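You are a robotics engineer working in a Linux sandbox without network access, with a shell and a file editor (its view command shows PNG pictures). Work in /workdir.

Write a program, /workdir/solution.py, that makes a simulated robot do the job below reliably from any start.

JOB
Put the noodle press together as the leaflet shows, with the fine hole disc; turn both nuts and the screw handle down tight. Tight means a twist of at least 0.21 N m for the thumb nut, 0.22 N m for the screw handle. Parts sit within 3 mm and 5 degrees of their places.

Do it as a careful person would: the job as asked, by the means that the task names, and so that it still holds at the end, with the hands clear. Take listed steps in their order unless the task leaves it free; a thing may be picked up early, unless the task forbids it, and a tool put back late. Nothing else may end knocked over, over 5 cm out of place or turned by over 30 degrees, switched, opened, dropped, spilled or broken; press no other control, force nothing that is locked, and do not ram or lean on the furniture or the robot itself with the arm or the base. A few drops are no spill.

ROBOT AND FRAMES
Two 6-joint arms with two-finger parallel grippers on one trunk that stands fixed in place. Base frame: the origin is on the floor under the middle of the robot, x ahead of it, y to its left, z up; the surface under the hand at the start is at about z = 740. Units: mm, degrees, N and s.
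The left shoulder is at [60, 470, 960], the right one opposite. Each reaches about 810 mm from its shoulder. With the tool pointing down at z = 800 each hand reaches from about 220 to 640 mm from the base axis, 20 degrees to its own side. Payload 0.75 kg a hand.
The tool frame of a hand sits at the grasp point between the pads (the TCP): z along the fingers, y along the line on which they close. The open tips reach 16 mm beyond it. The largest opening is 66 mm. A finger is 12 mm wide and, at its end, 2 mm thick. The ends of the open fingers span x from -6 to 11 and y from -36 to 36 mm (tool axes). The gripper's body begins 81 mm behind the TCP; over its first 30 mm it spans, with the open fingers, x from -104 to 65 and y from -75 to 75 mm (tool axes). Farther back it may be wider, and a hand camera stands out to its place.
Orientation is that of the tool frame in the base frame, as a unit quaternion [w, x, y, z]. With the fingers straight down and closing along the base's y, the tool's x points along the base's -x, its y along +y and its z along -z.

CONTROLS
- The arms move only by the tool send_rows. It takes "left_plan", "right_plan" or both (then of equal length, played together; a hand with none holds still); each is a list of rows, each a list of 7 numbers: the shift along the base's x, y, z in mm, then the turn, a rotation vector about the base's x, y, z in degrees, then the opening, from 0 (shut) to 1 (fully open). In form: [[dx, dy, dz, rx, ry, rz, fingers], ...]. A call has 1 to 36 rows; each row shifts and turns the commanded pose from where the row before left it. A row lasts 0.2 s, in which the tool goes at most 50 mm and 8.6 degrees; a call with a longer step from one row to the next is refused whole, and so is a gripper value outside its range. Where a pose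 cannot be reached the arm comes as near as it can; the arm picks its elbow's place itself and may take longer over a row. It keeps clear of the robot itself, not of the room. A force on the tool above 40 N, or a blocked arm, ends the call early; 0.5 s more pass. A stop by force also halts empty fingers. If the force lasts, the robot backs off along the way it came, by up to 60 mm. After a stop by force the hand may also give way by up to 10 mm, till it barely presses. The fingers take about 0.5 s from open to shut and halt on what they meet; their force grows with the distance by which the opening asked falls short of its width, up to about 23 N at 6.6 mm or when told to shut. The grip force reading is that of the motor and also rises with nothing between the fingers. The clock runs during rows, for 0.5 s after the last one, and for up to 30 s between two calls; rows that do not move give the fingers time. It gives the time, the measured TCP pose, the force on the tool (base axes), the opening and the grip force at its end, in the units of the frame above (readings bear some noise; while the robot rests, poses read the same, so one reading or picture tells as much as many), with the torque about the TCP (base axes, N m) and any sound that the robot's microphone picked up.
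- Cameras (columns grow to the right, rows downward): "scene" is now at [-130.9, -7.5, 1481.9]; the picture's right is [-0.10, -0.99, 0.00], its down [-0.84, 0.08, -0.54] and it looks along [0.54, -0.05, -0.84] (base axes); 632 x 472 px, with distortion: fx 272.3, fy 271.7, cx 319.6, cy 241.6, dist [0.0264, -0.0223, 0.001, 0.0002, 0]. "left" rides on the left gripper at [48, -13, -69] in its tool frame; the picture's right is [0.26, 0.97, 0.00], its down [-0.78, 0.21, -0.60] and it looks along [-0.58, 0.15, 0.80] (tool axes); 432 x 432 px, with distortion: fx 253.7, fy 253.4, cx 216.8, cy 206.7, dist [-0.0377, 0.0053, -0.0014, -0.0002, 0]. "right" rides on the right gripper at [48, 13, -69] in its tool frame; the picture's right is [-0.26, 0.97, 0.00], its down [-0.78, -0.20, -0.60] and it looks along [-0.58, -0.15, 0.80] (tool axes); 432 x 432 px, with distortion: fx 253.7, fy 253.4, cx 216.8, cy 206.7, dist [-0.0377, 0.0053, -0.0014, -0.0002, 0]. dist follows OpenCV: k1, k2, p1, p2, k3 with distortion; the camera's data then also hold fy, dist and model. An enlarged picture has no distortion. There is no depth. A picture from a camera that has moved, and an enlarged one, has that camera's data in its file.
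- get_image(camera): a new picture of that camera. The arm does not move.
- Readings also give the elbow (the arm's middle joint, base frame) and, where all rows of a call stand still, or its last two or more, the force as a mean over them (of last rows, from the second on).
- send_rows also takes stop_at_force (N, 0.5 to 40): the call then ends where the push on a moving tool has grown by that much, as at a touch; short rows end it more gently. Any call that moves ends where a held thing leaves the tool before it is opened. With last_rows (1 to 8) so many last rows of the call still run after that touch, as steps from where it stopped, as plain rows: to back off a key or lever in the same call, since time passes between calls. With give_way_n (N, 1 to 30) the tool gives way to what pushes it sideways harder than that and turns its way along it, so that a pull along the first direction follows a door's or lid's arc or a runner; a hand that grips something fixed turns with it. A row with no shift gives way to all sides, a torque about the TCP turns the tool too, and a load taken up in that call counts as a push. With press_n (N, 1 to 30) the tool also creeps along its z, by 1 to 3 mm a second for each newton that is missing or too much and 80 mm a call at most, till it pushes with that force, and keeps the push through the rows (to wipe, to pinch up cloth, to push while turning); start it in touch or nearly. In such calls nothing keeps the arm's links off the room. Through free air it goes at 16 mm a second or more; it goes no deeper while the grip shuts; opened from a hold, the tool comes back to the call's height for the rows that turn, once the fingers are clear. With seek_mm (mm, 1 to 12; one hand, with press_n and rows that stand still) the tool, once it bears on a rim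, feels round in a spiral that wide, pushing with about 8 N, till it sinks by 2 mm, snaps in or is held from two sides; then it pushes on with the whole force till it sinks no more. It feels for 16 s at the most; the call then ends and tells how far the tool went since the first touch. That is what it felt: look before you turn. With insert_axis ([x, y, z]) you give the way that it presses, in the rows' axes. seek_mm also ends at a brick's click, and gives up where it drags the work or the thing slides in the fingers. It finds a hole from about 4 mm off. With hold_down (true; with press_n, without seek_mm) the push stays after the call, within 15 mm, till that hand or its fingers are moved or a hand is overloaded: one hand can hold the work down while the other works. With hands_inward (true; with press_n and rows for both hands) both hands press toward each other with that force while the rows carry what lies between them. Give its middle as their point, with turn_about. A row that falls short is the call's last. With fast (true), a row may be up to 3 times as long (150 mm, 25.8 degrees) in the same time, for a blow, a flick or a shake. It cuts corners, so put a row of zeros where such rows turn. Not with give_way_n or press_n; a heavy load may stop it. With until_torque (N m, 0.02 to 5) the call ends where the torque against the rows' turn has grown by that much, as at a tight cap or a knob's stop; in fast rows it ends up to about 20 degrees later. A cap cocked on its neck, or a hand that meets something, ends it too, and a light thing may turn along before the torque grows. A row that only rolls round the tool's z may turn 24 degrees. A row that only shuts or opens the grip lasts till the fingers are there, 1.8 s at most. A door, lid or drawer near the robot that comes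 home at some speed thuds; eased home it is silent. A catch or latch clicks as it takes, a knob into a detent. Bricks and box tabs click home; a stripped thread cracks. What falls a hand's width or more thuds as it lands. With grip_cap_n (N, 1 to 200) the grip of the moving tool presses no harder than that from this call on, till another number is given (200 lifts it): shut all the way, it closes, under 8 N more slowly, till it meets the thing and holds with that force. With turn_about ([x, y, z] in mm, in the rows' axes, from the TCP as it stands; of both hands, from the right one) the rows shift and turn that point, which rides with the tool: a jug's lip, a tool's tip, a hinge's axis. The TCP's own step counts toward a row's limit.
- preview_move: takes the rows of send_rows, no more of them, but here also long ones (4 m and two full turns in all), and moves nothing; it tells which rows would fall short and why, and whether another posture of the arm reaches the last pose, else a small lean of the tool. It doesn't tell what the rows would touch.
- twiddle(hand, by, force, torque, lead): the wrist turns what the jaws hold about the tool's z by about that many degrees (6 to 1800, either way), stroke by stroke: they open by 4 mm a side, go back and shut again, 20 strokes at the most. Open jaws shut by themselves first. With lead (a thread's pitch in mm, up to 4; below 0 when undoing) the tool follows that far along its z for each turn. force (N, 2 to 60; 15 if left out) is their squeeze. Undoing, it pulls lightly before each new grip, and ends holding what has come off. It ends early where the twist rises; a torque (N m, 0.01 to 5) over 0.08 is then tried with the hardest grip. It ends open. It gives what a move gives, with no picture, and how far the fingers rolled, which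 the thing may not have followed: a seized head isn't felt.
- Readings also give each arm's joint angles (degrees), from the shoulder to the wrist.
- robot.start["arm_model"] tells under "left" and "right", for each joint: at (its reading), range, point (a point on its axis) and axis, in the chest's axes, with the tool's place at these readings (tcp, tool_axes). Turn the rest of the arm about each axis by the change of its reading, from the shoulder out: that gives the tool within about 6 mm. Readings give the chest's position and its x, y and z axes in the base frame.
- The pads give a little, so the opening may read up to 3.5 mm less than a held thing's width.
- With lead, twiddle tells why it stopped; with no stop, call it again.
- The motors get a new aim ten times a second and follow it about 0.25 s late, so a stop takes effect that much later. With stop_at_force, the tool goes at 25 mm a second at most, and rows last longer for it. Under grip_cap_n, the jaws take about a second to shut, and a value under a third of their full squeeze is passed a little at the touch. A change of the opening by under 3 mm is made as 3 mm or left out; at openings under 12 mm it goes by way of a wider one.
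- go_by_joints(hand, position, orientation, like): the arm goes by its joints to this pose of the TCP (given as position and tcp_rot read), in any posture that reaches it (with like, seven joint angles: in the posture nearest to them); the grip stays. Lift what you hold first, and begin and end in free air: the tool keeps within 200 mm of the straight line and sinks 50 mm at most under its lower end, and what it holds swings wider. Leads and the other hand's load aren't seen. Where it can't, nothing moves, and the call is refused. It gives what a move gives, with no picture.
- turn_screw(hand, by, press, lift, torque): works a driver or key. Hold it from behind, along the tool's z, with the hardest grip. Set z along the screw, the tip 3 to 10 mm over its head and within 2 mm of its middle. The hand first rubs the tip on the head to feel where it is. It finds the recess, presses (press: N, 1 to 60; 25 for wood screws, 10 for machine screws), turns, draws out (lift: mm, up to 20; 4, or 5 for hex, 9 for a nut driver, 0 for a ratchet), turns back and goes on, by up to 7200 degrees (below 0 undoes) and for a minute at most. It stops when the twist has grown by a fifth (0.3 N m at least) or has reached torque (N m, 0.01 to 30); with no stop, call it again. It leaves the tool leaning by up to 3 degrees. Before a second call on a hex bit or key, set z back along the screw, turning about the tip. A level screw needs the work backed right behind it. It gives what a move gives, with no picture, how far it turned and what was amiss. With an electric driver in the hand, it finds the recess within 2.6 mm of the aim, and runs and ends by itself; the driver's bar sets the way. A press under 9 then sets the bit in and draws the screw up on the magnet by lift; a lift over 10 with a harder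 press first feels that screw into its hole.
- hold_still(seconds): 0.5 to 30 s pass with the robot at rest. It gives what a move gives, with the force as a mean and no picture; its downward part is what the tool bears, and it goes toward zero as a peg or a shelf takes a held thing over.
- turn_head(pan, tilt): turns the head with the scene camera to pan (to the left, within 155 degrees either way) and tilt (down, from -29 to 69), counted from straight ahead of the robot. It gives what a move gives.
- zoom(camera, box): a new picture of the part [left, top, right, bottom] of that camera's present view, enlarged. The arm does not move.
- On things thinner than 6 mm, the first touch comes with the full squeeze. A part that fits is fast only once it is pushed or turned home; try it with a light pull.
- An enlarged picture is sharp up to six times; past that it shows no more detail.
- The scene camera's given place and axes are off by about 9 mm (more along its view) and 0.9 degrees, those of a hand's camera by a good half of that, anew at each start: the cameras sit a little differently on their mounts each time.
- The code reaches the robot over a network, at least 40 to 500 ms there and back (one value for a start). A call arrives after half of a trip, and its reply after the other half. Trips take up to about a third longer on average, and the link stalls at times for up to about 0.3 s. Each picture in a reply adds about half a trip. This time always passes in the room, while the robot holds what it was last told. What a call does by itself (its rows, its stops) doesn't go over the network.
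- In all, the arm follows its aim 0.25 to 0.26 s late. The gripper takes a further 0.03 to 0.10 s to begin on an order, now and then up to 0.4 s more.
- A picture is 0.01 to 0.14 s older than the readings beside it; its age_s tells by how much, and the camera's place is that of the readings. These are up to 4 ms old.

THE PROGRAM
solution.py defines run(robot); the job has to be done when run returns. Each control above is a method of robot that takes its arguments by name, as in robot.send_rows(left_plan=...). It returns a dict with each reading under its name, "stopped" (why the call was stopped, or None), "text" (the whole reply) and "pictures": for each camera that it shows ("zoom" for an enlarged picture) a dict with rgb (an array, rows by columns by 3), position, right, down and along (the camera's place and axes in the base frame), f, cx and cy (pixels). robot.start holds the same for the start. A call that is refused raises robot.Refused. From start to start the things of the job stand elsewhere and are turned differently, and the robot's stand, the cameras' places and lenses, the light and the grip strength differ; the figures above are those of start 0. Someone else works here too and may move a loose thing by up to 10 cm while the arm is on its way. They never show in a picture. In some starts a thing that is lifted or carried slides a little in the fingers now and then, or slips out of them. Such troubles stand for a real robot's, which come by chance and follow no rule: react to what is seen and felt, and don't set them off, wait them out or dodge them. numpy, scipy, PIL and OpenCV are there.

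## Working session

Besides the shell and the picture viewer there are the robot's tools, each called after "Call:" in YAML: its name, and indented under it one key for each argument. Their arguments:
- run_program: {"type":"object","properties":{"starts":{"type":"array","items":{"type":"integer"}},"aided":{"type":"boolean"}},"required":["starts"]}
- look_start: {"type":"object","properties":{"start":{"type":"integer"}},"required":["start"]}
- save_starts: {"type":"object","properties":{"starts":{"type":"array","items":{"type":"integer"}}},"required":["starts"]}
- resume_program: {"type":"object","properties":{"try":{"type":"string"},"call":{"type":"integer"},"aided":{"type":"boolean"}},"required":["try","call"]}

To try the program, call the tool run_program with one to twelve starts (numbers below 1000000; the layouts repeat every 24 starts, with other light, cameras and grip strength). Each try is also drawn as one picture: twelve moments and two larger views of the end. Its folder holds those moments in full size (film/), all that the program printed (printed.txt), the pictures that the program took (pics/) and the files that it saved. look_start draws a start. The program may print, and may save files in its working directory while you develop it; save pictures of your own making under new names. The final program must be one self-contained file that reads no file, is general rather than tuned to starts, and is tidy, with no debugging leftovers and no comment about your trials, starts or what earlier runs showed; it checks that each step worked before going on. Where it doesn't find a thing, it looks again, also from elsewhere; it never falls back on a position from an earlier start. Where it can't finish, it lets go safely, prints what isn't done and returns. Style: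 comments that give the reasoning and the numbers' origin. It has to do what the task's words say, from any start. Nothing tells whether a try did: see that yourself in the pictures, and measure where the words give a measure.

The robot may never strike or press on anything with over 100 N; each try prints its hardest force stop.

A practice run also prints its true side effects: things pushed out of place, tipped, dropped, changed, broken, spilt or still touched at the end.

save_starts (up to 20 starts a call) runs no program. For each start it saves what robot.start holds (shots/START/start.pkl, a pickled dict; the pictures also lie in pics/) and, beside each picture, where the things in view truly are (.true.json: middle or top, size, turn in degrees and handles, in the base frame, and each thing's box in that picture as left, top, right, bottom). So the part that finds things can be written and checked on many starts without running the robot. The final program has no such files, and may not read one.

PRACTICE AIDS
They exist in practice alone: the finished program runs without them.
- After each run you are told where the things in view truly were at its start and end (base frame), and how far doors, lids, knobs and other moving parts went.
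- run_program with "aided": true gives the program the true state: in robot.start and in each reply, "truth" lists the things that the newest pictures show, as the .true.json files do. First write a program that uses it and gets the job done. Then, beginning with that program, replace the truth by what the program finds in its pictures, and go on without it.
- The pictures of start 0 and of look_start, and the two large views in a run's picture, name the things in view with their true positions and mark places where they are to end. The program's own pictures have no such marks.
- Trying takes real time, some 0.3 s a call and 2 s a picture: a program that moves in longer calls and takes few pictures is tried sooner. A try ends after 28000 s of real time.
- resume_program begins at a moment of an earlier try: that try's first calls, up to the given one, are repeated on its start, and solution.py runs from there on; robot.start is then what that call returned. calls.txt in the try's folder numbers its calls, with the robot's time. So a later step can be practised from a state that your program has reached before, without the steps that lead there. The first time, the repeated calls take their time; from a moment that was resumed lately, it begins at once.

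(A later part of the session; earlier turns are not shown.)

```bash
cd /workdir && cat src/30_parts.py src/40_fit.py; ls -la dev/wayup*; cat dev/wayup2.py dev/wayup3.py
```

```text
# ---------------------------------------------------------------- the things of the job (sizes measured in pictures)

def can(r, z0, z1, x=0.0, wall=np.inf):
    """A block of bulk, for keeping clear: centre, half sizes, corner radius, wall thickness."""
    return x, 0, (z0 + z1) / 2, 0, 0, (z1 - z0) / 2, r, wall


def slab(low, high):
    return (*np.add(low, high) / 2, *np.subtract(high, low) / 2, 0, np.inf)


def ring_of(r, z, count=8, x=0.0):
    angle = np.arange(count) * 2 * np.pi / count
    return np.c_[x + r * np.cos(angle), r * np.sin(angle), np.full(count, z)]


def grid(xs, ys, zs):
    return np.array(list(itertools.product(xs, ys, zs)), float)


class Kind:
    """A kind of thing: its edges, its bulk, spots that show its colour, the turn after which it looks the same
    (0 for a round thing), how it lies on the table, and by how many degrees it may lie tipped after a fall."""

    def __init__(self, name, shape, bulk, spots, period=0, rest=pose(), falls=()):
        self.name, self.shape, self.spots, self.period, self.rest = name, shape.done(), spots, period, rest
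        self.bulk = np.array(bulk, float)
        self.balls = np.vstack([self._skin(*block) for block in self.bulk])
        self.lies = [spun(yaw) @ rest for yaw in range(0, max(period, 1), 6)]
        self.fallen = [spun(yaw) @ self.tipped(angle) for angle in falls
                       for yaw in (range(0, 360, 10) if angle < 180 else range(0, max(period, 1), 6))]

    def tipped(self, angle):
        turn = pose(turn=(angle, 0, 0))
        x, y, _ = apply(turn, self.shape.middle)
        return shifted(turn, (-x, -y, (self.shape.radius - apply(turn, self.shape.point)[:, 2]).max()))

    @staticmethod
    def _skin(x, y, z, hx, hy, hz, r, _):
        """Points (as balls of no radius) on the outside of one block."""
        def steps(half):
            return np.linspace(-half, half, int(half / 9) + 2)
        if r:
            points = np.vstack([ring_of(r, h, int(r / 3) + 6) for h in steps(hz)])
        else:
            points = grid(steps(hx), steps(hy), steps(hz))
        return np.c_[points + (x, y, z), np.zeros(len(points))]

    def lying(self, x, y, yaw=0.0):
        return upright(x, y, TABLE, yaw) @ self.rest


BASE_TOP, LEDGE, RING_TOP, BAR_SEAT, NUT_SEAT, BOSS_TOP, STUD_TOP = 14.0, 75.0, 90.0, 190.0, 204.0, 212.0, 220.0
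STUD = 75.0  # from the frame's middle to a post
STAND_TOP = 12.0  # each disc is laid out on a stand
HANDLE = (0, 0, 90)  # the middle of the screw's handle, from its tip


def frame_kind():
    s, bulk = Shape(), [slab((-95, -65, 0), (95, 65, BASE_TOP)), can(33, 70, RING_TOP, wall=5)]
    s.box((-95, -65, -1), (95, 65, BASE_TOP), 5.5, bottom=0.5)
    for x in (-STUD, STUD):
        s.rod((x, 0, 21), (x, 0, 190), 7)
        s.rod((x, 0, 191), (x, 0, 218), 3.7, 0.6, 2.5)
        s.turned([(11, 12, 0, 0), (11, 18, 0.3, 0), (7, 20, 0, 0), (7, 190, 1, 0.3), (3.6, 190, 0, 0),
                  (3.6, 219, 0, 0), (3.3, STUD_TOP, 1, 0.3), (0, STUD_TOP, 0, 0)], (x, 0))
        near, far = sorted(np.sign(x) * np.array([31, 86]))
        s.box((near, -11, 70), (far, 11, 82), 2)
        bulk += [can(7, 12, 190, x), can(4, 190, STUD_TOP, x), can(11, 12, 18, x), slab((near, -11, 70), (far, 11, 82))]
    s.turned([(19, 70, 1, 0), (33, 70, 1, 0), (33, RING_TOP, 1, 0.5), (28.4, RING_TOP, 1, 0.5), (26.3, LEDGE, 0, 0.3),
              (19, LEDGE, 1, 0.3)], closed=True)
    s.rod((0, 0, 70), (0, 0, RING_TOP), 33)
    return Kind("frame", s, bulk, {"green": grid((-85, -45, 0, 45, 85), (-55, -30, 30, 55), [BASE_TOP])}, 180)


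def dish_kind():
    s = Shape()
    s.turned([(0, 0, 0, 0), (41.4, 0, 1, 0), (50.35, 16.1, 1, 0), (50.5, 17, 1, 0.5), (47.35, 17, 1, 1),
              (40.6, 1.2, 0, 1), (0, 1.2, 0, 0)])
    return Kind("dish", s, [can(50.3, 0, 17, wall=9)], {"grey": np.r_[ring_of(44, 9, 12), ring_of(20, 1)]})


def disc_kind():
    s = Shape(1.0)
    s.turned([(0, 0, 0, 0), (23.7, 0, 1, 0), (25.5, 1.8, 1, 0), (25.5, 2.4, 1, 0), (24.9, 3, 1, 0), (0, 3, 0, 0)])
    return Kind("disc", s, [can(25.5, 0, 3)], {"brass": ring_of(21.5, 3, 12)})


def stand_kind():
    s = Shape()
    s.turned([(0, 0, 0, 0), (15, 0, 1, 0), (15, STAND_TOP, 1, 0), (0, STAND_TOP, 0, 0)])
    return Kind("stand", s, [can(15, 0, STAND_TOP)], {})


def barrel_kind():
    s = Shape()
    s.turned([(21.5, 0, 1, 0), (24, 0, 1, 0), (25, 1, 1, 0), (25, 58.5, 1, 0), (23.5, 60, 1, 0), (21.5, 60, 1, 1)],
             closed=True)
    s.rod((0, 0, 2), (0, 0, 58), 25)
    return Kind("barrel", s, [can(25, 0, 60, wall=3.5)], {"brass": np.r_[ring_of(20, 8), ring_of(20, 28)]},
                falls=[90])


def piston_kind():
    s = Shape(1.0)
    s.turned([(0, 0, 0, 0), (19.9, 0, 1, 0), (20.9, 1, 1, 0), (20.9, 19, 1, 0), (19.9, 20, 1, 0), (8.9, 20, 0, 0.4),
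              (8.9, 74, 1, 0), (7.9, 75, 1, 0.3), (0, 75, 0, 0)])
    s.rod((0, 0, 2), (0, 0, 18), 20.9)
    s.rod((0, 0, 20), (0, 0, 73), 8.9)
    return Kind("piston", s, [can(20.9, 0, 20), can(8.9, 20, 75)],
                {"grey": np.r_[ring_of(16, 10), grid((0,), (0,), (35, 45, 55, 65))]}, falls=[102])


def bar_kind():
    s = Shape()
    s.box((-92, -15, 0), (92, 15, 14), 0.2, top=0.3, bottom=0.6)
    for x in (-STUD, STUD):
        s.circle((x, 0), 4.75, 14, (0, 1), (-1, 0), 1, 1)
    for x, r in ((-STUD, 4.75), (0, 6.4), (STUD, 4.75)):
        s.circle((x, 0), r, 0, (0, -1), (-1, 0), 1, 1)
    s.turned([(14, 14, 0, 1), (14, 22, 1, 0.3), (8.4, 22, 1, 0.5), (6.4, 20, 0, 0), (0, 20, 0, 0)])
    s.rod((0, 0, 15), (0, 0, 21), 14)
    return Kind("bar", s, [slab((-92, -15, 0), (92, 15, 14)), can(14, 14, 22)],
                {"green": grid((-86, -60, -45, -30, 30, 45, 60, 86), (-8, 8), (10,)), "brass": ring_of(11, 22, 6)}, 180,
                falls=[180])


def nut_kind():
    s = Shape(0.8)
    # The rim is scalloped, so the hole's sharp edge counts for more.
    s.turned([(4.3, 0, 2, 2), (9, 0, 0.2, 0.5), (9, 4, 0, 0.5), (13.6, 4, 0.6, 0), (14.83, 5.2, 0.6, 0),
              (14.83, 14.6, 0.6, 0), (13.6, 16, 0.6, 0), (4.3, 16, 2, 2)], closed=True, ribs=18)
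    s.rod((0, 0, 5.2), (0, 0, 14.6), 14.9)
    return Kind("nut", s, [can(15, 4, 16), can(9, 0, 4)], {"brass": ring_of(10, 13)}, falls=[90, 180])


def screw_kind():
    s = Shape(1.0)
    s.box((-31, -9, 81), (31, 9, 99), 6)
    s.turned([(0, 0, 0, 0), (4, 0, 1, 0), (5, 1.5, 0, 0), (5, 57, 0, 0), (11, 57, 1, 0.5), (11, 63, 1, 0.5),
              (7, 63, 0, 0.3), (7, 83, 0, 0)])
    s.rod((0, 0, 3), (0, 0, 55), 5.56, 0.6, 4)
    s.rod((0, 0, 57), (0, 0, 63), 11)
    s.rod((0, 0, 63), (0, 0, 81), 7)
    # Lying, it rests on collar and handle, so its tip points 3 degrees up.
    return Kind("screw", s, [can(6, 0, 57), can(11, 57, 63), can(7, 63, 81), slab((-31, -9, 81), (31, 9, 99))],
                {"red": grid((-24, -12, 0, 12, 24), (0,), (87, 93)), "grey": grid((0,), (0,), (10, 25, 40, 60))},
                360, pose((0, 60, 14.1), (93, 0, 0)))


def block_kind():
    s = Shape()
    s.box((-20, -20, 0), (20, 20, 58), 0.3, top=0.4, sides=0.3)
    s.circle((0, 0), 7.5, 58, (0, 1), (-1, 0), 1, 1)
    return Kind("block", s, [slab((-20, -20, 0), (20, 20, 58))],
                {"brass": np.r_[ring_of(15, 58), ring_of(15, 12)]}, 90)


def leaflet_kind():
    """The leaning board, in its own plane: its rim, the printed grid and the dark view from above."""
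    s = Shape(4.0)
    s.box((-210, 0, -2), (210, 302, 0), top=1.0)
    lines = [((x, 7), (x, 271)) for x in np.linspace(-201, 201, 6)] + [((-201, y), (201, y)) for y in (7, 139, 271)]
    patch = [(123.4, 38.7), (196.3, 38.7), (196.3, 87.8), (123.4, 87.8)]
    for weight, edges in ((0.4, lines), (1.0, zip(patch, patch[1:] + patch[:1]))):
        for a, b in edges:
            s.line((*a, 0), (*b, 0), UP, UP, 0, 0, weight)
    return Kind("leaflet", s, [slab((-210, 0, -25), (210, 302, 0))], {"green": grid((130, 142, 178, 190), (44, 82), (0,))},
                360, pose((0, -94, 1), (61, 0, 0)))


FRAME, DISH, DISC, STAND, BARREL, PISTON, BAR, NUT, SCREW, BLOCK, LEAFLET = (make() for make in (
    frame_kind, dish_kind, disc_kind, stand_kind, barrel_kind, piston_kind, bar_kind, nut_kind, screw_kind,
    block_kind, leaflet_kind))
LEAFLET.lies = [spun(yaw) @ LEAFLET.rest for yaw in range(-120, -59, 2)]  # it faces the robot


# ---------------------------------------------------------------- the gripper (tool axes)

WIDEST, TIP = 66.0, 16.0


def finger_section(z, opening):
    """x range, inner and outer y of a finger at depth z. The fingers are wedges whose tips meet first."""
    back = TIP - z
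    inner = opening / 2 - 0.1 + 0.103 * back
    return -1.8 - 0.371 * back, 8.2 + 0.17 * back, inner, inner + 1.9 + 0.447 * back


def lowest_tip(tool, opening):
    low, high, _, outer = finger_section(TIP, opening)
    return apply(tool, grid((low, high), (-outer, outer), [TIP]))[:, 2].min()


@functools.lru_cache(64)
def jaws(opening):
    """The fingers as the hand's camera sees them."""
    s = Shape(0.7)
    for side in (-1, 1):
        def corner(z, which):
            low, high, inner, outer = finger_section(z, opening)
            x, y = ((high - 0.02 * (TIP - z), inner), (low, inner), (high + 0.02 * (TIP - z) - 0.2, outer), (low, outer))[which]
            return x, side * y, z
        inside, outside, front, back = (0, -side, -0.1), (0, side, 0.35), (1, 0, 0.2), (-1, 0, 0.35)
        s.line(corner(TIP, 0), corner(-29, 0), inside, front)
        s.line(corner(TIP, 1), corner(-39, 1), inside, back)
        s.line(corner(TIP, 2), corner(-19, 2), outside, front)
        s.line(corner(TIP, 0), corner(TIP, 1), inside, UP)
        s.line(corner(TIP, 0), corner(TIP, 2), front, UP)
        s.solid([corner(z, k) for z in (TIP, -52) for k in range(4)])
        s.solid([corner(z, k) for z in (-36, -75) for k in range(4)]
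                + [(30, side * y, -52) for y in finger_section(-52, opening)[2:]])
    return s.done()


@functools.lru_cache(64)
def hand_balls(hand, opening):
    """Balls (x, y, z, radius) that fill the fingers, and those that fill the rest of the hand."""
    fingers = []
    for z in (15, 9, 2, -7, -18, -30, -42, -54, -68):
        low, high, inner, outer = finger_section(max(z, -56), opening)
        r = min((outer - inner) / 2, 1 + (TIP - z) / 4)
        high = 29 if z < -45 else high  # near its root the finger bulges toward the camera
        fingers += [(x, side * (inner + outer) / 2, z, r) for side in (-1, 1)
                    for x in np.linspace(low + 0.7 * r, high - 0.7 * r, 3)]
    body = [(x, y, -95, 17) for x in (-21, 11) for y in np.linspace(-62, 62, 8)]
    body += [(52, 16 if hand == "right" else -16, -93, 17), (32, 0, -98, 14),  # the hand's camera on its stalk
             (-96, 0, -121, 27), (-80, 0, -138, 27), (-50, 0, -135, 20),  # the housing opposite
             (-8, 0, -130, 38), (0, 0, -165, 33), (0, 0, -200, 38)]
    return np.array(fingers), np.array(body, float)


# ---------------------------------------------------------------- fitting shapes to pictures

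def camera_pose(picture):
    axes = np.array([picture["right"], picture["down"], picture["along"]], float).T
    return pose(picture["position"], Rotation.from_matrix(axes).as_matrix())


class View:
    """One picture and the camera that took it."""

    def __init__(self, picture, camera):
        self.rgb = np.ascontiguousarray(picture["rgb"])
        self.f, self.cx, self.cy = picture["f"], picture["cx"], picture["cy"]
        self.camera, self.place = camera, camera.place
        self.height, self.width = self.rgb.shape[:2]
        # The root lifts the contrast in the dark green parts to that of the bright ones.
        self.tone = cv2.GaussianBlur(np.sqrt(self.rgb.astype(np.float32) + 6), (0, 0), 0.7)
        self._maps = {}

    @property
    def eye(self):
        return self.place[:3, 3]

    def local(self, points):
        return (np.asarray(points, float) - self.eye) @ self.place[:3, :3]

    def project(self, points):
        local = self.local(points)
        return local[..., :2] / np.maximum(local[..., 2:], 1.0) * self.f + (self.cx, self.cy)

    def rates(self, points, about):
        """How the points' pixels change with a shift, and with a turn about the given point (n x 2 x 6)."""
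        local = self.local(points)
        flat = np.concatenate([np.tile(np.eye(2), (len(local), 1, 1)), -(local[:, :2] / local[:, 2:])[..., None]], 2)
        shift = flat @ self.place[:3, :3].T * (self.f / local[:, 2])[:, None, None]
        return np.concatenate([shift, np.radians(np.cross((points - about)[:, None], shift))], 2)

    def scale(self, point):
        """Pixels to a millimetre at that point."""
        return self.f / max(self.local(point)[2], 1.0)

    def inside(self, pixel, margin=3):
        return ((pixel > margin) & (pixel < (self.width - 1 - margin, self.height - 1 - margin))).all(-1)

    def sample(self, pixel, image=None):
        pixel = np.asarray(pixel, np.float32)
        flat = pixel.reshape(len(pixel), -1, 2)
        out = cv2.remap(self.tone if image is None else image, flat, None, cv2.INTER_LINEAR,
                        borderMode=cv2.BORDER_REPLICATE)
        return out.reshape(*pixel.shape[:-1], -1)

    def edge_maps(self, shrink):
        """Edge strength (0 to 255) for eight directions, in a picture shrunk by that factor."""
        if shrink not in self._maps:
            xx = xy = yy = 0
            for channel in range(3):
                small = cv2.resize(self.tone[..., channel], None, fx=1 / shrink, fy=1 / shrink,
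                                   interpolation=cv2.INTER_AREA)
                gx, gy = (cv2.Sobel(small, cv2.CV_32F, *d, ksize=3, scale=1 / 8) for d in ((1, 0), (0, 1)))
                xx, xy, yy = xx + gx * gx, xy + gx * gy, yy + gy * gy
            strength, angle = np.sqrt(xx + yy), np.arctan2(2 * xy, xx - yy)
            del small, gx, gy, xx, xy, yy
            # What stands out from its surroundings counts: soft shadows and busy print do not.
            strength /= strength + 0.12 + cv2.GaussianBlur(strength, (0, 0), 3)
            maps = self._maps[shrink] = np.empty((8, *angle.shape), np.uint8)
            for k in range(8):
                sharp = strength * np.clip(np.cos(angle - np.float32(k * np.pi / 4)), 0, 1) ** 2
                maps[k] = cv2.GaussianBlur(cv2.dilate(sharp, np.ones((3, 3))) + sharp, (0, 0), 0.6) * 127.5
        return self._maps[shrink]

    def edge_window(self, shrink, low, high):
        """The part of the edge maps between these corners, scaled to 1, with faint edges beyond the picture."""
        maps = self.edge_maps(shrink)
        (left, top), (right, bottom) = np.clip([low, high], 0, maps.shape[:0:-1])
        border = (0, 0), (top - low[1], high[1] - bottom), (left - low[0], high[0] - right)
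        return np.pad(maps[:, top:bottom, left:right] / np.float32(255), border, constant_values=0.12)


def hidden(points, eye, blockers):
    """Which points lie behind any of the blockers, each a shape and its pose."""
    out = np.zeros(len(points), bool)
    rays = unit(points - eye)
    for shape, place in blockers:
        centre = apply(place, shape.middle) - eye
        near = ~out & (np.linalg.norm(np.cross(rays, centre), axis=1) < shape.size / 2 + 30)
        if near.any():
            back = inv(place)
            out[near] = shape.hides(apply(back, points[near]), apply(back, eye))
    return out


class Trace:
    """The samples of a shape that one view shows at a pose."""

    def __init__(self, view, shape, place, blockers=(), spacing=4.0, most=500, whole=False):
        self.view, self.shape = view, shape
        eye = apply(inv(place), view.eye)
        points, weight, out = shape.edges(eye)
        world = apply(place, points)
        which = np.flatnonzero((weight > 0) & (view.local(world)[:, 2] > 20)
                               & (whole | view.inside(view.project(world))))
        stride = max(1.0, spacing / (shape.step * view.scale(apply(place, shape.middle))), len(which) / most / 1.5)
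        which = which[np.arange(0, len(which) - 0.5, stride).astype(int)]
        lifted = points[which] + 0.35 * out[which]
        seen = ~shape.hides(lifted, eye)
        seen[seen] = ~hidden(apply(place, lifted[seen]), view.eye, blockers)
        self.which, self.weight = which[seen], weight[which[seen]]
        self.points = points[self.which]

    def __len__(self):
        return len(self.which)

    def pixels(self, place):
        """Pixel, unit normal and pixels a millimetre along the edge, for each sample."""
        pixel = self.view.project(apply(place, self.points))
        along = self.view.project(apply(place, self.points + 0.1 * self.shape.tangent[self.which])) - pixel
        return pixel, unit(along)[:, ::-1] * (1, -1), np.linalg.norm(along, axis=1) * 10

    def directions(self, place):
        """Which of the eight edge maps each sample belongs to."""
        normal = self.pixels(place)[1]
        return np.round(np.arctan2(normal[:, 1], normal[:, 0]) * 8 / np.pi).astype(int) % 8

    def search(self, place, reach):
        """Keeps, for each sample, the four strongest edges within reach pixels across it."""
        self.start, self.normal, density = self.pixels(place)
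        across = np.arange(-reach - 2, reach + 2.1, 0.5)
        length = np.maximum(3.0, self.shape.smear[self.which] * density)
        along = self.normal[:, ::-1] * (1, -1) * length[:, None]
        spots = (self.start[:, None, None] + across[None, :, None, None] * self.normal[:, None, None]
                 + np.linspace(-0.4, 0.4, 5)[None, None, :, None] * along[:, None, None])
        profile = self.view.sample(spots).mean(2)
        slope = np.linalg.norm(profile[:, 3:] - profile[:, :-3], axis=2) / 1.5
        left, mid, right = slope[:, :-2], slope[:, 1:-1], slope[:, 2:]
        peak = np.where((mid > left) & (mid >= right), mid, 0)
        best = np.argsort(-peak, axis=1)[:, :4]
        left, mid, right, peak = (np.take_along_axis(v, best, 1) for v in (left, mid, right, peak))
        self.offset = across[best + 1] + 0.75 + 0.25 * (left - right) / np.minimum(left - 2 * mid + right, -1e-6)
        # A slope of 0.15 a pixel is about twice the grain; the floor under a peak takes soft shading out.
        peak = np.maximum(peak - np.quantile(slope, 0.3, axis=1)[:, None], 0)
        self.strength = peak ** 2 / (peak ** 2 + 0.15 ** 2) * (0.35 + 0.65 * peak / (peak.max(1, keepdims=True) + 1e-6))

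    def misfit(self, place, spread):
        """Distance to the likeliest edge, its weight, and how the distance changes with the pose."""
        world = apply(place, self.points)
        moved = ((self.view.project(world) - self.start) * self.normal).sum(1)
        distance = self.offset - moved[:, None]
        likely = self.strength / (1 + (distance / spread) ** 2) ** 2
        best = likely.argmax(1)[:, None]
        distance, likely = (np.take_along_axis(v, best, 1)[:, 0] for v in (distance, likely))
        return distance, likely, (self.normal[:, None] @ self.view.rates(world, place[:3, 3]))[:, 0]


class Fit:
    """A fitted pose and its covariance. score is the share of the expected edges that were found, count
    their number, and surprise the squared distance from where it was expected, in standard deviations."""

    def __init__(self, place, spread, score=0.0, count=0, surprise=0.0):
        self.place, self.spread, self.score, self.count, self.surprise = place, spread, score, count, surprise

    @property
    def merit(self):
        return self.score * self.count / (self.count + 8) - 0.003 * self.surprise


def refine(view, shape, place, prior, spread, blockers, reach):
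    """Moves a shape from place till its edges lie on the picture's, held to prior by the covariance spread."""
    stiffness = np.linalg.inv(spread)
    for reach in [r for r in (14, 9, 5, 3) if r <= reach] + [2, 2]:
        trace = Trace(view, shape, place, blockers)
        if len(trace) < 6:
            return Fit(prior, spread)
        trace.search(place, reach)
        for width in np.geomspace(0.8 * reach, max(0.8, reach / 3), 4):
            distance, likely, rates = trace.misfit(place, width)
            # Neighbouring samples share their errors, so each counts as good to two pixels only.
            weight = trace.weight * likely / max(2.0, width) ** 2
            info = stiffness + rates.T @ (rates * weight[:, None])
            place = nudged(place, np.linalg.solve(info, stiffness @ gap(place, prior) + rates.T @ (weight * distance)))
    away = gap(prior, place)
    score = np.average(np.minimum(1, 2 * likely), weights=trace.weight)
    return Fit(place, np.linalg.inv(info), score, len(trace), away @ stiffness @ away)


def slide(view, shape, place, blockers, reach):
    """Slides the shape's edges over the picture by up to reach pixels; gives the best scores and shifts."""
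    shrink = int(np.clip(round(shape.size * view.scale(apply(place, shape.middle)) / 130), 1, 3))
    trace = Trace(view, shape, place, blockers, spacing=3 * shrink, most=160)
    if len(trace) < 6:
        return []
    span = int(min(reach, view.width / 2) / shrink) + 1
    spots = ((trace.pixels(place)[0] + 0.5) / shrink).astype(int)
    maps = view.edge_window(shrink, spots.min(0) - span, spots.max(0) + span + 1)
    total = np.zeros((2 * span + 1,) * 2, np.float32)
    for (u, v), direction, weight in zip(spots - spots.min(0), trace.directions(place), trace.weight / trace.weight.sum()):
        total += weight * maps[direction, v:v + 2 * span + 1, u:u + 2 * span + 1]
    peaks = sorted(np.argwhere(total == cv2.dilate(total, np.ones((5, 5)))), key=lambda p: -total[p[0], p[1]])
    return [(total[v, u], (np.array([u, v]) - span) * shrink) for v, u in peaks[:4]]


def locate(view, shape, prior, spread, blockers):
    """The best fit of a shape that is expected at prior, with that covariance."""
    trace = Trace(view, shape, prior, blockers, most=60)
    if len(trace) < 6:
        return Fit(prior, spread)
    rates = view.rates(apply(prior, trace.points), prior[:3, 3])
    mean, root = rates.mean(0), np.linalg.cholesky(spread)
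    scatter = mean @ spread @ mean.T + np.eye(2)
    gain = spread @ mean.T @ np.linalg.inv(scatter)
    # Sliding covers the shift in the picture; the greatest change of the outline beyond that needs its own starts.
    _, bends, ways = np.linalg.svd((rates - mean).reshape(-1, 6) @ root / np.sqrt(len(rates)), full_matrices=False)
    starts = []
    for times in (0, -1.6, 1.6) if bends[0] > 3 else (0,):
        place = nudged(prior, times * root @ ways[0])
        for score, shift in slide(view, shape, place, blockers, 4 * np.sqrt(np.trace(scatter)) + 2):
            unlikely = shift @ np.linalg.solve(scatter, shift) + times ** 2
            starts.append((score - 0.002 * unlikely, nudged(place, gain @ shift)))
    starts.sort(key=lambda start: -start[0])
    fits = [refine(view, shape, place, prior, spread, blockers, 5 + 2 * bends[0])
            for place in [prior] + [place for _, place in starts[:3]]]
    return max(fits, key=lambda fit: fit.merit)


-rw-r--r-- 1 agent agent 1595 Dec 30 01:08 dev/wayup.py
-rw-r--r-- 1 agent agent  951 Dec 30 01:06 dev/wayup2.py
-rw-r--r-- 1 agent agent 1519 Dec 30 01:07 dev/wayup3.py
exec(open('/workdir/dev/wayup.py').read().split('def test')[0])
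ims=[]
def show(d,n,kind,flip,dz):
    e=pickle.load(open('/workdir/runs/%s/ov/%04d.pkl'%(d,n),'rb')); C.place=e['place']
    v=View(dict(rgb=cv2.imdecode(e['jpg'],1),f=e['f'],cx=e['cx'],cy=e['cy']),C)
    p=e['fit']; bl=[(K[k].shape,q) for k,q in e['things'] if norm(gap(p,q)[:3])>15]+[(jaws(o),q) for o,q in e['jaws']]
    doubt=np.diag(np.square([3,3,3,3,3,3])); m=apply(p,kind.shape.middle)
    f=locate(v,kind.shape,shifted(turned_about(p,m,flip*p[:3,0]),dz*UP),doubt,bl)
    im=overlay(v,[(kind.shape,f.place)],1,[]); cv2.putText(im,'%d %.2f z%.1f'%(n,f.merit,f.place[2,3]),(3,14),0,.5,(255,0,0),1); ims.append(im)
for n in(901,903,907): show('038_start5',n,NUT,180,3)
show('034_start5',426,BAR,180,-8); show('034_start5',434,BAR,180,-8)
show('038_start10',588,NUT,0,0); show('038_start6',586,NUT,0,0); show('038_start8',659,NUT,0,0); show('038_start1',500,NUT,0,0)
montage(ims,3)
exec(open('/workdir/dev/wayup.py').read().split('def test')[0])
def nut(r=9.0,h=4.4,h2=5.5,w=0.2,c=0.5,H=2.5,r2=13.6):
    s = Shape(0.8)
    s.turned([(4.3, 0, H, H), (r, 0, w, c), (r, h, 0, c), (r2,h,0.6,0),(14.83, h2, 0.6, 0), (14.83, 14.6, 0.6, 0),
              (13.6, 16, 0.6, 0), (4.3, 16, H, H)], closed=True, ribs=18)
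    s.rod((0, 0, h2), (0, 0, 14.6), 14.9); return s.done()
def load(d,n,cap):
    e=pickle.load(open('/workdir/runs/%s/ov/%04d.pkl'%(d,n),'rb')); C.place=e['place']
    p=e['fit']; sc=e['f']/apply(inv(e['place']),p[:3,3])[2]; k=min(1,cap/sc)
    v=View(dict(rgb=cv2.resize(cv2.imdecode(e['jpg'],1),None,fx=k,fy=k,interpolation=cv2.INTER_AREA),f=e['f']*k,cx=(e['cx']+.5)*k-.5,cy=(e['cy']+.5)*k-.5),C)
    return v,p,[(K[k].shape,q) for k,q in e['things'] if norm(gap(p,q)[:3])>15]+[(jaws(o),q) for o,q in e['jaws']]
def both(S,x):
    v,p,bl=x; doubt=np.diag(np.square([3,3,3,1,1,3])); m=apply(p,(0,0,10))
    return [locate(v,S,turned_about(p,m,t*p[:3,0]),doubt,bl).merit for t in(0,180)]
for cap in(4.5,3.5):
    F=[load('038_start5',n,cap) for n in(901,903,907)]; U=[load(*a,cap) for a in(('038_start10',588),('038_start6',586),('038_start8',659),('038_start1',500),('038_start33',560))]
    for kw in(dict(),dict(h=4,h2=5.2),dict(h=5,h2=6.2),dict(h=5,h2=5.4,r2=14.5),dict(h=5.4,h2=6.6),dict(h=5,h2=6.2,H=1.5),dict(h=5,h2=6.2,H=4)):
        S=nut(**kw); print(cap,kw,'flipped',[tuple(np.round(both(S,x),2).tolist()) for x in F],'upright',[tuple(np.round(both(S,x),2).tolist()) for x in U])
```

```bash
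cd /workdir && cat src/75_find.py src/80_rig.py
```

```text
# ---------------------------------------------------------------- finding things anywhere on the table

ZONE = np.array([[220, -640], [760, 640]])  # the part of the table that the arms can work on


def colours(view):
    """Masks for the parts' colours, judged against the table's white in the same picture."""
    smooth = cv2.blur(view.rgb, (3, 3))
    pixel = view.project(grid(np.arange(340, 620, 12), np.arange(-600, 600, 12), [TABLE]))
    pixel = pixel[view.inside(pixel)]
    table = view.sample(pixel, smooth) if len(pixel) > 50 else smooth[::9, ::9].reshape(-1, 3)
    white = table[table.sum(1) >= np.quantile(table.sum(1), 0.6)].mean(0).astype(np.float32) + 2
    red, green, blue = ((smooth[..., k] + np.float32(2)) / white[k] for k in range(3))
    # Red and blue over green are about 0.7 and 0.8 for the paint, 1.4 and 0.3 for brass and wood,
    # and 1.8 and 0.7 for the handle.
    masks = {"green": red < 0.88 * green, "brass": (blue < 0.58 * green) & (red > 1.05 * green),
             "red": (red > 1.4 * green) & (blue > 0.45 * green)}
    return {**masks, "grey": ~(masks["green"] | masks["brass"] | masks["red"])}


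def near_edge(view):
    """The x at which the white top begins."""
    xs = np.arange(ZONE[0, 0], 450, 3.0)
    blue = view.sample(view.project(grid(xs, np.arange(-450, 451, 30), [TABLE])).reshape(len(xs), -1, 2))[..., 2]
    level = np.quantile(blue, 0.6, axis=1)
    return xs[np.argmax(level > 0.85 * level.max())]


def colour_share(view, masks, kind, place, offsets=np.zeros((1, 3))):
    """The share of a kind's spots that show their colour (for its worst colour), at each shifted place."""
    shares = []
    for colour, spots in list(kind.spots.items())[:1 if place[2, 2] < -0.5 else None]:  # upside down, only the first shows
        u, v = view.project(apply(place, spots) + offsets[:, None]).astype(int).transpose(2, 0, 1)
        inside = (u >= 0) & (u < view.width) & (v >= 0) & (v < view.height)
        shares.append((masks[colour][v * inside, u * inside] & inside).mean(1))
    return np.min(shares, 0)


def scan(view, masks, kind, lies, ground, blockers, zone):
    """Tries a kind at every place in the zone, in each of these lies; gives the likely poses, the best first.
    ground tells the height of what it would lie on."""
    cell = 0.2 * (view.eye[2] - TABLE) + 20
    found = []
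    for x, y in itertools.product(*(np.arange(a + cell / 2, b + cell / 2, cell) for a, b in zone.T)):
        centre = np.array([x, y, TABLE])
        if view.local(centre)[2] < 60 or not view.inside(view.project(centre), -cell * view.scale(centre) / 2):
            continue
        # Coarse enough that the thing spans some 60 pixels; steps of two of those, or 6 degrees, still hit its edges.
        shrink = int(np.clip(round(min(kind.shape.size, 260) * view.scale(centre) / 60), 1, 6))
        steps = np.arange(-cell / 2, cell / 2, 2 * shrink / view.scale(centre))
        offsets = grid(steps, steps, [0])
        offsets[:, 2] = ground(centre + offsets)
        for lie in lies:
            place = shifted(lie, centre)
            share = colour_share(view, masks, kind, place, offsets)
            some, share = offsets[share > 0.45], share[share > 0.45]
            if not len(some):
                continue
            place, some = shifted(place, some.mean(0)), some - some.mean(0)
            trace = Trace(view, kind.shape, place, spacing=2 * shrink, most=60, whole=True)
            maps = view.edge_maps(shrink)
            u, v = ((view.project(apply(place, trace.points) + some[:, None]) + 0.5) / shrink).astype(int).transpose(2, 0, 1)
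            edges = maps[trace.directions(place), v.clip(0, maps.shape[1] - 1), u.clip(0, maps.shape[2] - 1)]
            score = edges @ trace.weight / trace.weight.sum() * (1 + share)
            for _ in range(2):
                best = score.argmax()
                found.append((score[best], shifted(place, some[best])))
                score[np.linalg.norm(some - some[best], axis=1) < 25] = 0
    places = []
    for _, place in sorted(found, key=lambda item: -item[0]):
        if all(norm(gap(place, other) * (1, 1, 1, 0.2, 0.2, 0.2)) > 15 for other in places):
            spots = apply(place, np.vstack(list(kind.spots.values())))
            if hidden(spots, view.eye, blockers).mean() < 0.6:
                places.append(place)
                if len(places) == 8:
                    break
    return places


FEW_HOLES = 13  # the fine disc has 37, of which fingers and glare may hide half; the other has one star


def hole_count(view, disc):
    """How many dark holes a disc shows within its plain rim."""
    steps = np.arange(-24, 24, 0.25)
    face = view.sample(view.project(apply(disc.place, grid(steps, steps, [3]))).reshape(len(steps), -1, 2))
    face = face[..., 0] - face[..., 2]  # brass is far more red than blue; what shows through a hole is not
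    # Holes of about 3 mm stand out as dips between blurs of 0.7 and 2 mm.
    dips = cv2.GaussianBlur(face, (0, 0), 8) - cv2.GaussianBlur(face, (0, 0), 3)
    radius = np.hypot(*np.meshgrid(steps, steps))
    deepest = (dips == cv2.dilate(dips, np.ones((13, 13)))) & (radius < 20)
    return int((dips[deepest] > 0.35 * dips[deepest].max()).sum())


# ---------------------------------------------------------------- the robot and what it knows of the table

class Rig:
    def __init__(self, robot):
        self.robot, self.last = robot, robot.start
        self.belief, self.things = Belief(), []
        self.ghosts = []  # kinds and last poses of things that went missing since the table was last looked over
        self.near = ZONE[0, 0]  # how near to the robot the table is known to reach
        self.arms = [Arm(self, "left"), Arm(self, "right")]
        self.head = Camera(self, "scene", None, [9.0] * 3 + [0.9] * 3)

    def ask(self, name, **arguments):
        try:
            return getattr(self.robot, name)(**arguments)
        except self.robot.Refused as refusal:
            raise Trouble(f"the robot refused {name}: {refusal}") from refusal

    def call(self, name, **arguments):
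        self.last = self.ask(name, **arguments)
        for arm in self.arms:
            arm.update()
        return self.last

    def other(self, arm):
        return self.arms[arm is self.arms[0]]

    # ---- looking

    def blockers(self, view, but=None):
        out = [(thing.shape, thing.place) for thing in self.things if thing is not but]
        for arm in self.arms:
            if arm is not but:
                out.append((jaws(arm.opening), arm.place))
            if arm is not view.camera.arm:
                out.append((Balls(arm.balls()[1]), np.eye(4)))
        return out

    def shown(self, view, thing):
        """How many samples of a thing that picture would show, were it where it is thought to be."""
        return len(Trace(view, thing.shape, thing.place, self.blockers(view, thing)))

    def fitted(self, view, node, start):
        view.place = view.camera.place
        shape = jaws(node.opening) if node in self.arms else node.shape
        spread, blockers = self.belief.expect(node, view.camera)[1], self.blockers(view, node)
        if start is not None:
            return refine(view, shape, start, node.place, spread, blockers, 5)
        fit = locate(view, shape, node.place, spread, blockers)
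        if fit.score < 0.7:
            # The belief may be surer than it should be: a far better fit at three times the doubt overrules it.
            free = locate(view, shape, node.place, 9 * spread, blockers)
            if free.merit > max(fit.merit + 0.1, 0.5):
                return free
        return fit

    def observe(self, view, node, least=0.45, start=None):
        """Fits a thing, or an arm's own fingers, to a picture and learns from the fit if it is a good one.
        Given a start, the fit is sought only there."""
        fit = self.fitted(view, node, start)
        good = fit.score > least and fit.count >= 12 and fit.surprise < 45
        if good:
            self.belief.take(node, view.camera, fit)
            view.place = view.camera.place
        # From above, the cross bar hides all of the frame but its base, which is too far down to tell where
        # the studs are. So the bar is fitted as well, and has the last word.
        for bar in self.things if start is None and (good or fit.count < 12) else ():
            if bar.kind is BAR and bar.parent is node:
                self.observe(view, bar, least=0.55)
        return good

    def picture(self, camera, *things, points=None):
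        """A picture of these things (or of those points), wide enough for the doubt about where they are."""
        doubt = max(np.sqrt(np.trace(self.belief.between(thing, camera)[1][:3, :3])) for thing in things)
        return camera.shoot(np.vstack([thing.outline for thing in things]) if points is None else points, 5 + 2 * doubt)

    def look(self, camera, *things, points=None):
        """Gives those of the things that one new picture shows."""
        view = self.picture(camera, *things, points=points)
        return [thing for thing in things if self.observe(view, thing)]

    def confirm(self, camera, thing):
        """Makes sure that a loose thing is still about where it was. One that has gone is forgotten."""
        was = thing.outline
        thing.loosen(flat(0.7, 0.5))
        view = self.picture(camera, thing)
        if self.observe(view, thing):
            return
        if self.shown(view, thing) < 25:
            self.look(self.head, thing)
            return
        # It may have been nudged, or else it may lean on something.
        for doubt in (flat(10, 8), [0, 0, 6, 7, 7, 0]):
            thing.loosen(doubt)
            if self.observe(self.picture(camera, thing), thing, least=0.6):
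                if cdist(thing.outline, was).min(1).max() < 8:
                    return
                break
        else:
            thing.refuted.append(thing.middle)
            self.forget(thing)
        raise Trouble(f"the {thing.name} is not where it was")

    def forget(self, thing):
        """Has a thing searched for anew, along with what it bears."""
        gone = [other for other in self.things if thing in (other, other.root)]
        self.things = [other for other in self.things if other not in gone]
        self.ghosts += [(other.kind, other.place) for other in gone if other.parent not in self.arms]
        thing.put(None, thing.place, np.zeros(6))
        thing.raised, thing.moved = 0.0, True
        for arm in self.arms:
            arm.load = None if arm.load is thing else arm.load

    def ground(self, points, stands=False):
        """How high over the table a thing would lie at each of these points; on a stand only if it is a disc."""
        out = np.zeros(len(points))
        for thing in self.things:
            x, y, _ = abs(apply(inv(thing.place), points)).T
            if thing.kind is FRAME:
                out[(x < 95) & (y < 65)] = BASE_TOP
            elif thing.kind is STAND and stands:
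                out[np.hypot(x, y) < 15] = STAND_TOP
        return out

    def candidates(self, view, masks, thing, lies, zone):
        """The merit and the pose of each place at which a picture may show the thing, in one of these lies."""
        def ground(points):
            return np.maximum(thing.raised, self.ground(points, kind is DISC) * (kind is not FRAME))

        kind, blockers = thing.kind, self.blockers(view, thing)
        doubt = np.diag(np.square([5, 5, 0.012 * (view.eye[2] - TABLE), 1, 1, 4]))
        taken = Obstacles([(other.kind, other.place) for other in self.things
                           if other.root is not thing and other.kind is not LEAFLET])
        for place in scan(view, masks, kind, lies, ground, blockers, zone):
            fit = locate(view, kind.shape, place, doubt, blockers)
            shown = fit.count / max(len(Trace(view, kind.shape, fit.place, spacing=4.0, whole=True)), 1)
            merit = fit.merit * min(1, 0.35 + shown, 0.4 + colour_share(view, masks, kind, fit.place)[0])
            # The fit may float a little along the line of sight; the thing itself lies on the ground.
            lying = nudged(place, gap(place, fit.place) * (0, 0, 0, 0, 0, 1))
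            middle, height = apply(fit.place, kind.shape.middle), apply(lying, kind.shape.middle)
            middle += (middle - view.eye) * (height[2] - middle[2]) / (middle[2] - view.eye[2])
            lying = shifted(lying, middle - height)
            # Its middle is in no other thing, though its rim may seem to be, if it leans on one.
            free = taken.room(moved_balls(lying, np.r_[kind.balls, [[*kind.shape.middle, 8]]]), table=False) > -8
            if free and (view.camera.arm or all(norm(middle - point) > 12 for point in thing.refuted)):
                yield merit, lying

    def discover(self, view, things, zone=ZONE):
        """Searches a picture for things whose places are unknown or in doubt, and takes in those that it finds."""
        masks = colours(view) if things else None
        for thing in things:
            kind, known = thing.kind, thing in self.things
            found = list(self.candidates(view, masks, thing, kind.lies, zone))
            if thing.moved and kind.fallen:
                found += self.candidates(view, masks, thing, kind.fallen, zone)
            merit, best = max(found, key=rating, default=(0, None))
            # True fits score 0.5 to 0.95. It takes more to move a known thing than to find a missing one.
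            if merit < 0.45 + 0.1 * known or known and norm(apply(best, kind.shape.middle) - thing.middle) < 8:
                continue
            # Of the turns that look alike, the one nearest to its last keeps what it bears on the right side.
            turn = yaw_of(thing.place) - yaw_of(best)
            thing.put(None, best @ spun(turn - wrap(turn, kind.period or 360)), flat(25, 8))
            if thing.upside_down:
                thing.loosen([0, 0, 2, 4, 4, 0])  # the bar may rest on its boss and one end
            self.things += [node for node in self.belief.nodes
                            if isinstance(node, Thing) and node.root is thing and node not in self.things]
            self.observe(view, thing, start=thing.place)

    # ---- keeping clear

    def layout(self, but=()):
        return [(thing.kind, thing.place) for thing in self.things if thing not in but] + self.ghosts

    def obstacles(self, arm):
        return Obstacles(self.layout(but=[arm.load]), np.vstack(self.other(arm).balls()))

    def swept(self, arm, q):
        """Balls for the arm at these joint angles, with what it carries."""
        balls = list(arm.balls(q))
        if arm.load:
            balls.append(moved_balls(arm.at(q) @ arm.load.local, arm.load.kind.balls))
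        return np.vstack(balls)

    def free_way(self, arm, q):
        """A path by the joints, as low as 20 mm of room on the way allows (less where it starts and ends)."""
        def ladder(q):
            """Ever higher poses over this one: straight up while that is in reach, then by the shoulder."""
            rungs = [q]
            for _ in range(6):
                top = rungs[-1]
                higher = arm.solve(shifted(arm.at(top), 55 * UP), top)
                if higher is None:
                    by = np.clip(top[1] + 35, 0, 9)
                    higher = top + (0, -by, 0, 0, np.clip(HIGH[4] - 3 - top[4], 0, by), 0)
                rungs.append(higher)
            return rungs

        def clear(q, margin):
            tip = arm.at(q)[:3, 3]
            need = min(margin, *(room - 1.5 + margin * norm(tip - place) / 130 for room, place in ends))
            return obstacles.room(self.swept(arm, q)) > need

        obstacles = self.obstacles(arm)
        ends = [(obstacles.room(self.swept(arm, end)), arm.at(end)[:3, 3]) for end in (arm.goal, q)]
        up, down = ladder(arm.goal), ladder(q)
        # While something is missing it may be anywhere, so the hand first rises over the tallest of the things.
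        lowest = sum(arm.at(rung)[2, 3] < TABLE + 300 for rung in up[:-1]) if self.ghosts else 0
        for margin in (20, 10, 4):
            for first, last in sorted(itertools.product(range(lowest, 7), range(7)), key=sum):
                stops = up[:first + 1] + down[last::-1]
                if all(clear(point, margin) for point in arm.eased(stops, 14)):
                    return arm.eased(stops, margin + 8 if arm.load else margin + 18)
        return None

    def back_out(self, arm):
        """Takes a hand that cannot rise to where it can: straight back or sideways, whichever has the most room."""
        def room(way):
            shifts = [way * k / 8 for k in range(1, 9)] + [way + 30 * UP, way + 60 * UP]
            joints = [arm.solve(shifted(tool, by), arm.goal) for by in shifts]
            return sum(-99 if q is None else -np.exp(-obstacles.room(self.swept(arm, q)) / 4) for q in joints)

        tool, obstacles = arm.at(arm.goal), self.obstacles(arm)
        ways = [length * way for length in (45, 90) for way in (-tool[:3, 2], UP, *unit(ring_of(1, 0.1, 12)))]
        arm.glide(shifted(tool, max(ways, key=room)), 6)

    def travel(self, arm, q):
        path = self.free_way(arm, q)
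        if path is None:
            self.back_out(arm)
            path = self.free_way(arm, q)
        if path is None:
            raise Trouble(f"there is no free way for the {arm.hand} hand")
        arm.follow(path)

    def park(self, arm):
        if abs(arm.goal - PARK).max() > 8:
            self.travel(arm, PARK)

    # ---- choosing poses

    def vantage(self, arm, points, distance, rolls=range(-150, 151, 30), but=None):
        """Joint angles at which the hand's camera has the best sight of the points, past the open fingers.
        Where tall things leave no room at that distance, it looks from farther off or more from the side."""
        obstacles, best, point = self.obstacles(arm), (np.inf, None), points.mean(0)
        blockers = [(thing.shape, thing.place) for thing in self.things if thing is not but]
        for times, aside, tilt, roll in itertools.product((1, 1.3, 1.65), (0, -35, 35), (0, 15, 30, 45), rolls):
            cost = 4 * (times - 1) + abs(aside) / 50 + tilt / 30
            if cost < best[0] and (tilt or not aside):
                turn = rot((0, 0, bearing(point - arm.link.shoulder) + aside)) @ rot((0, 180 - tilt, 0)) @ rot((0, 0, roll))
                tool = pose(point - turn @ apply(arm.camera.local, unit((0, -0.22, 1)) * distance * times), turn)
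                cost += arm.strain([tool], obstacles, least=25)
                if cost < best[0]:
                    cost += 5 * hidden(points, (tool @ arm.camera.local)[:3, 3], blockers).mean()
                    best = min(best, (cost, arm.solve(tool)), key=rating)
        return best[1]
```

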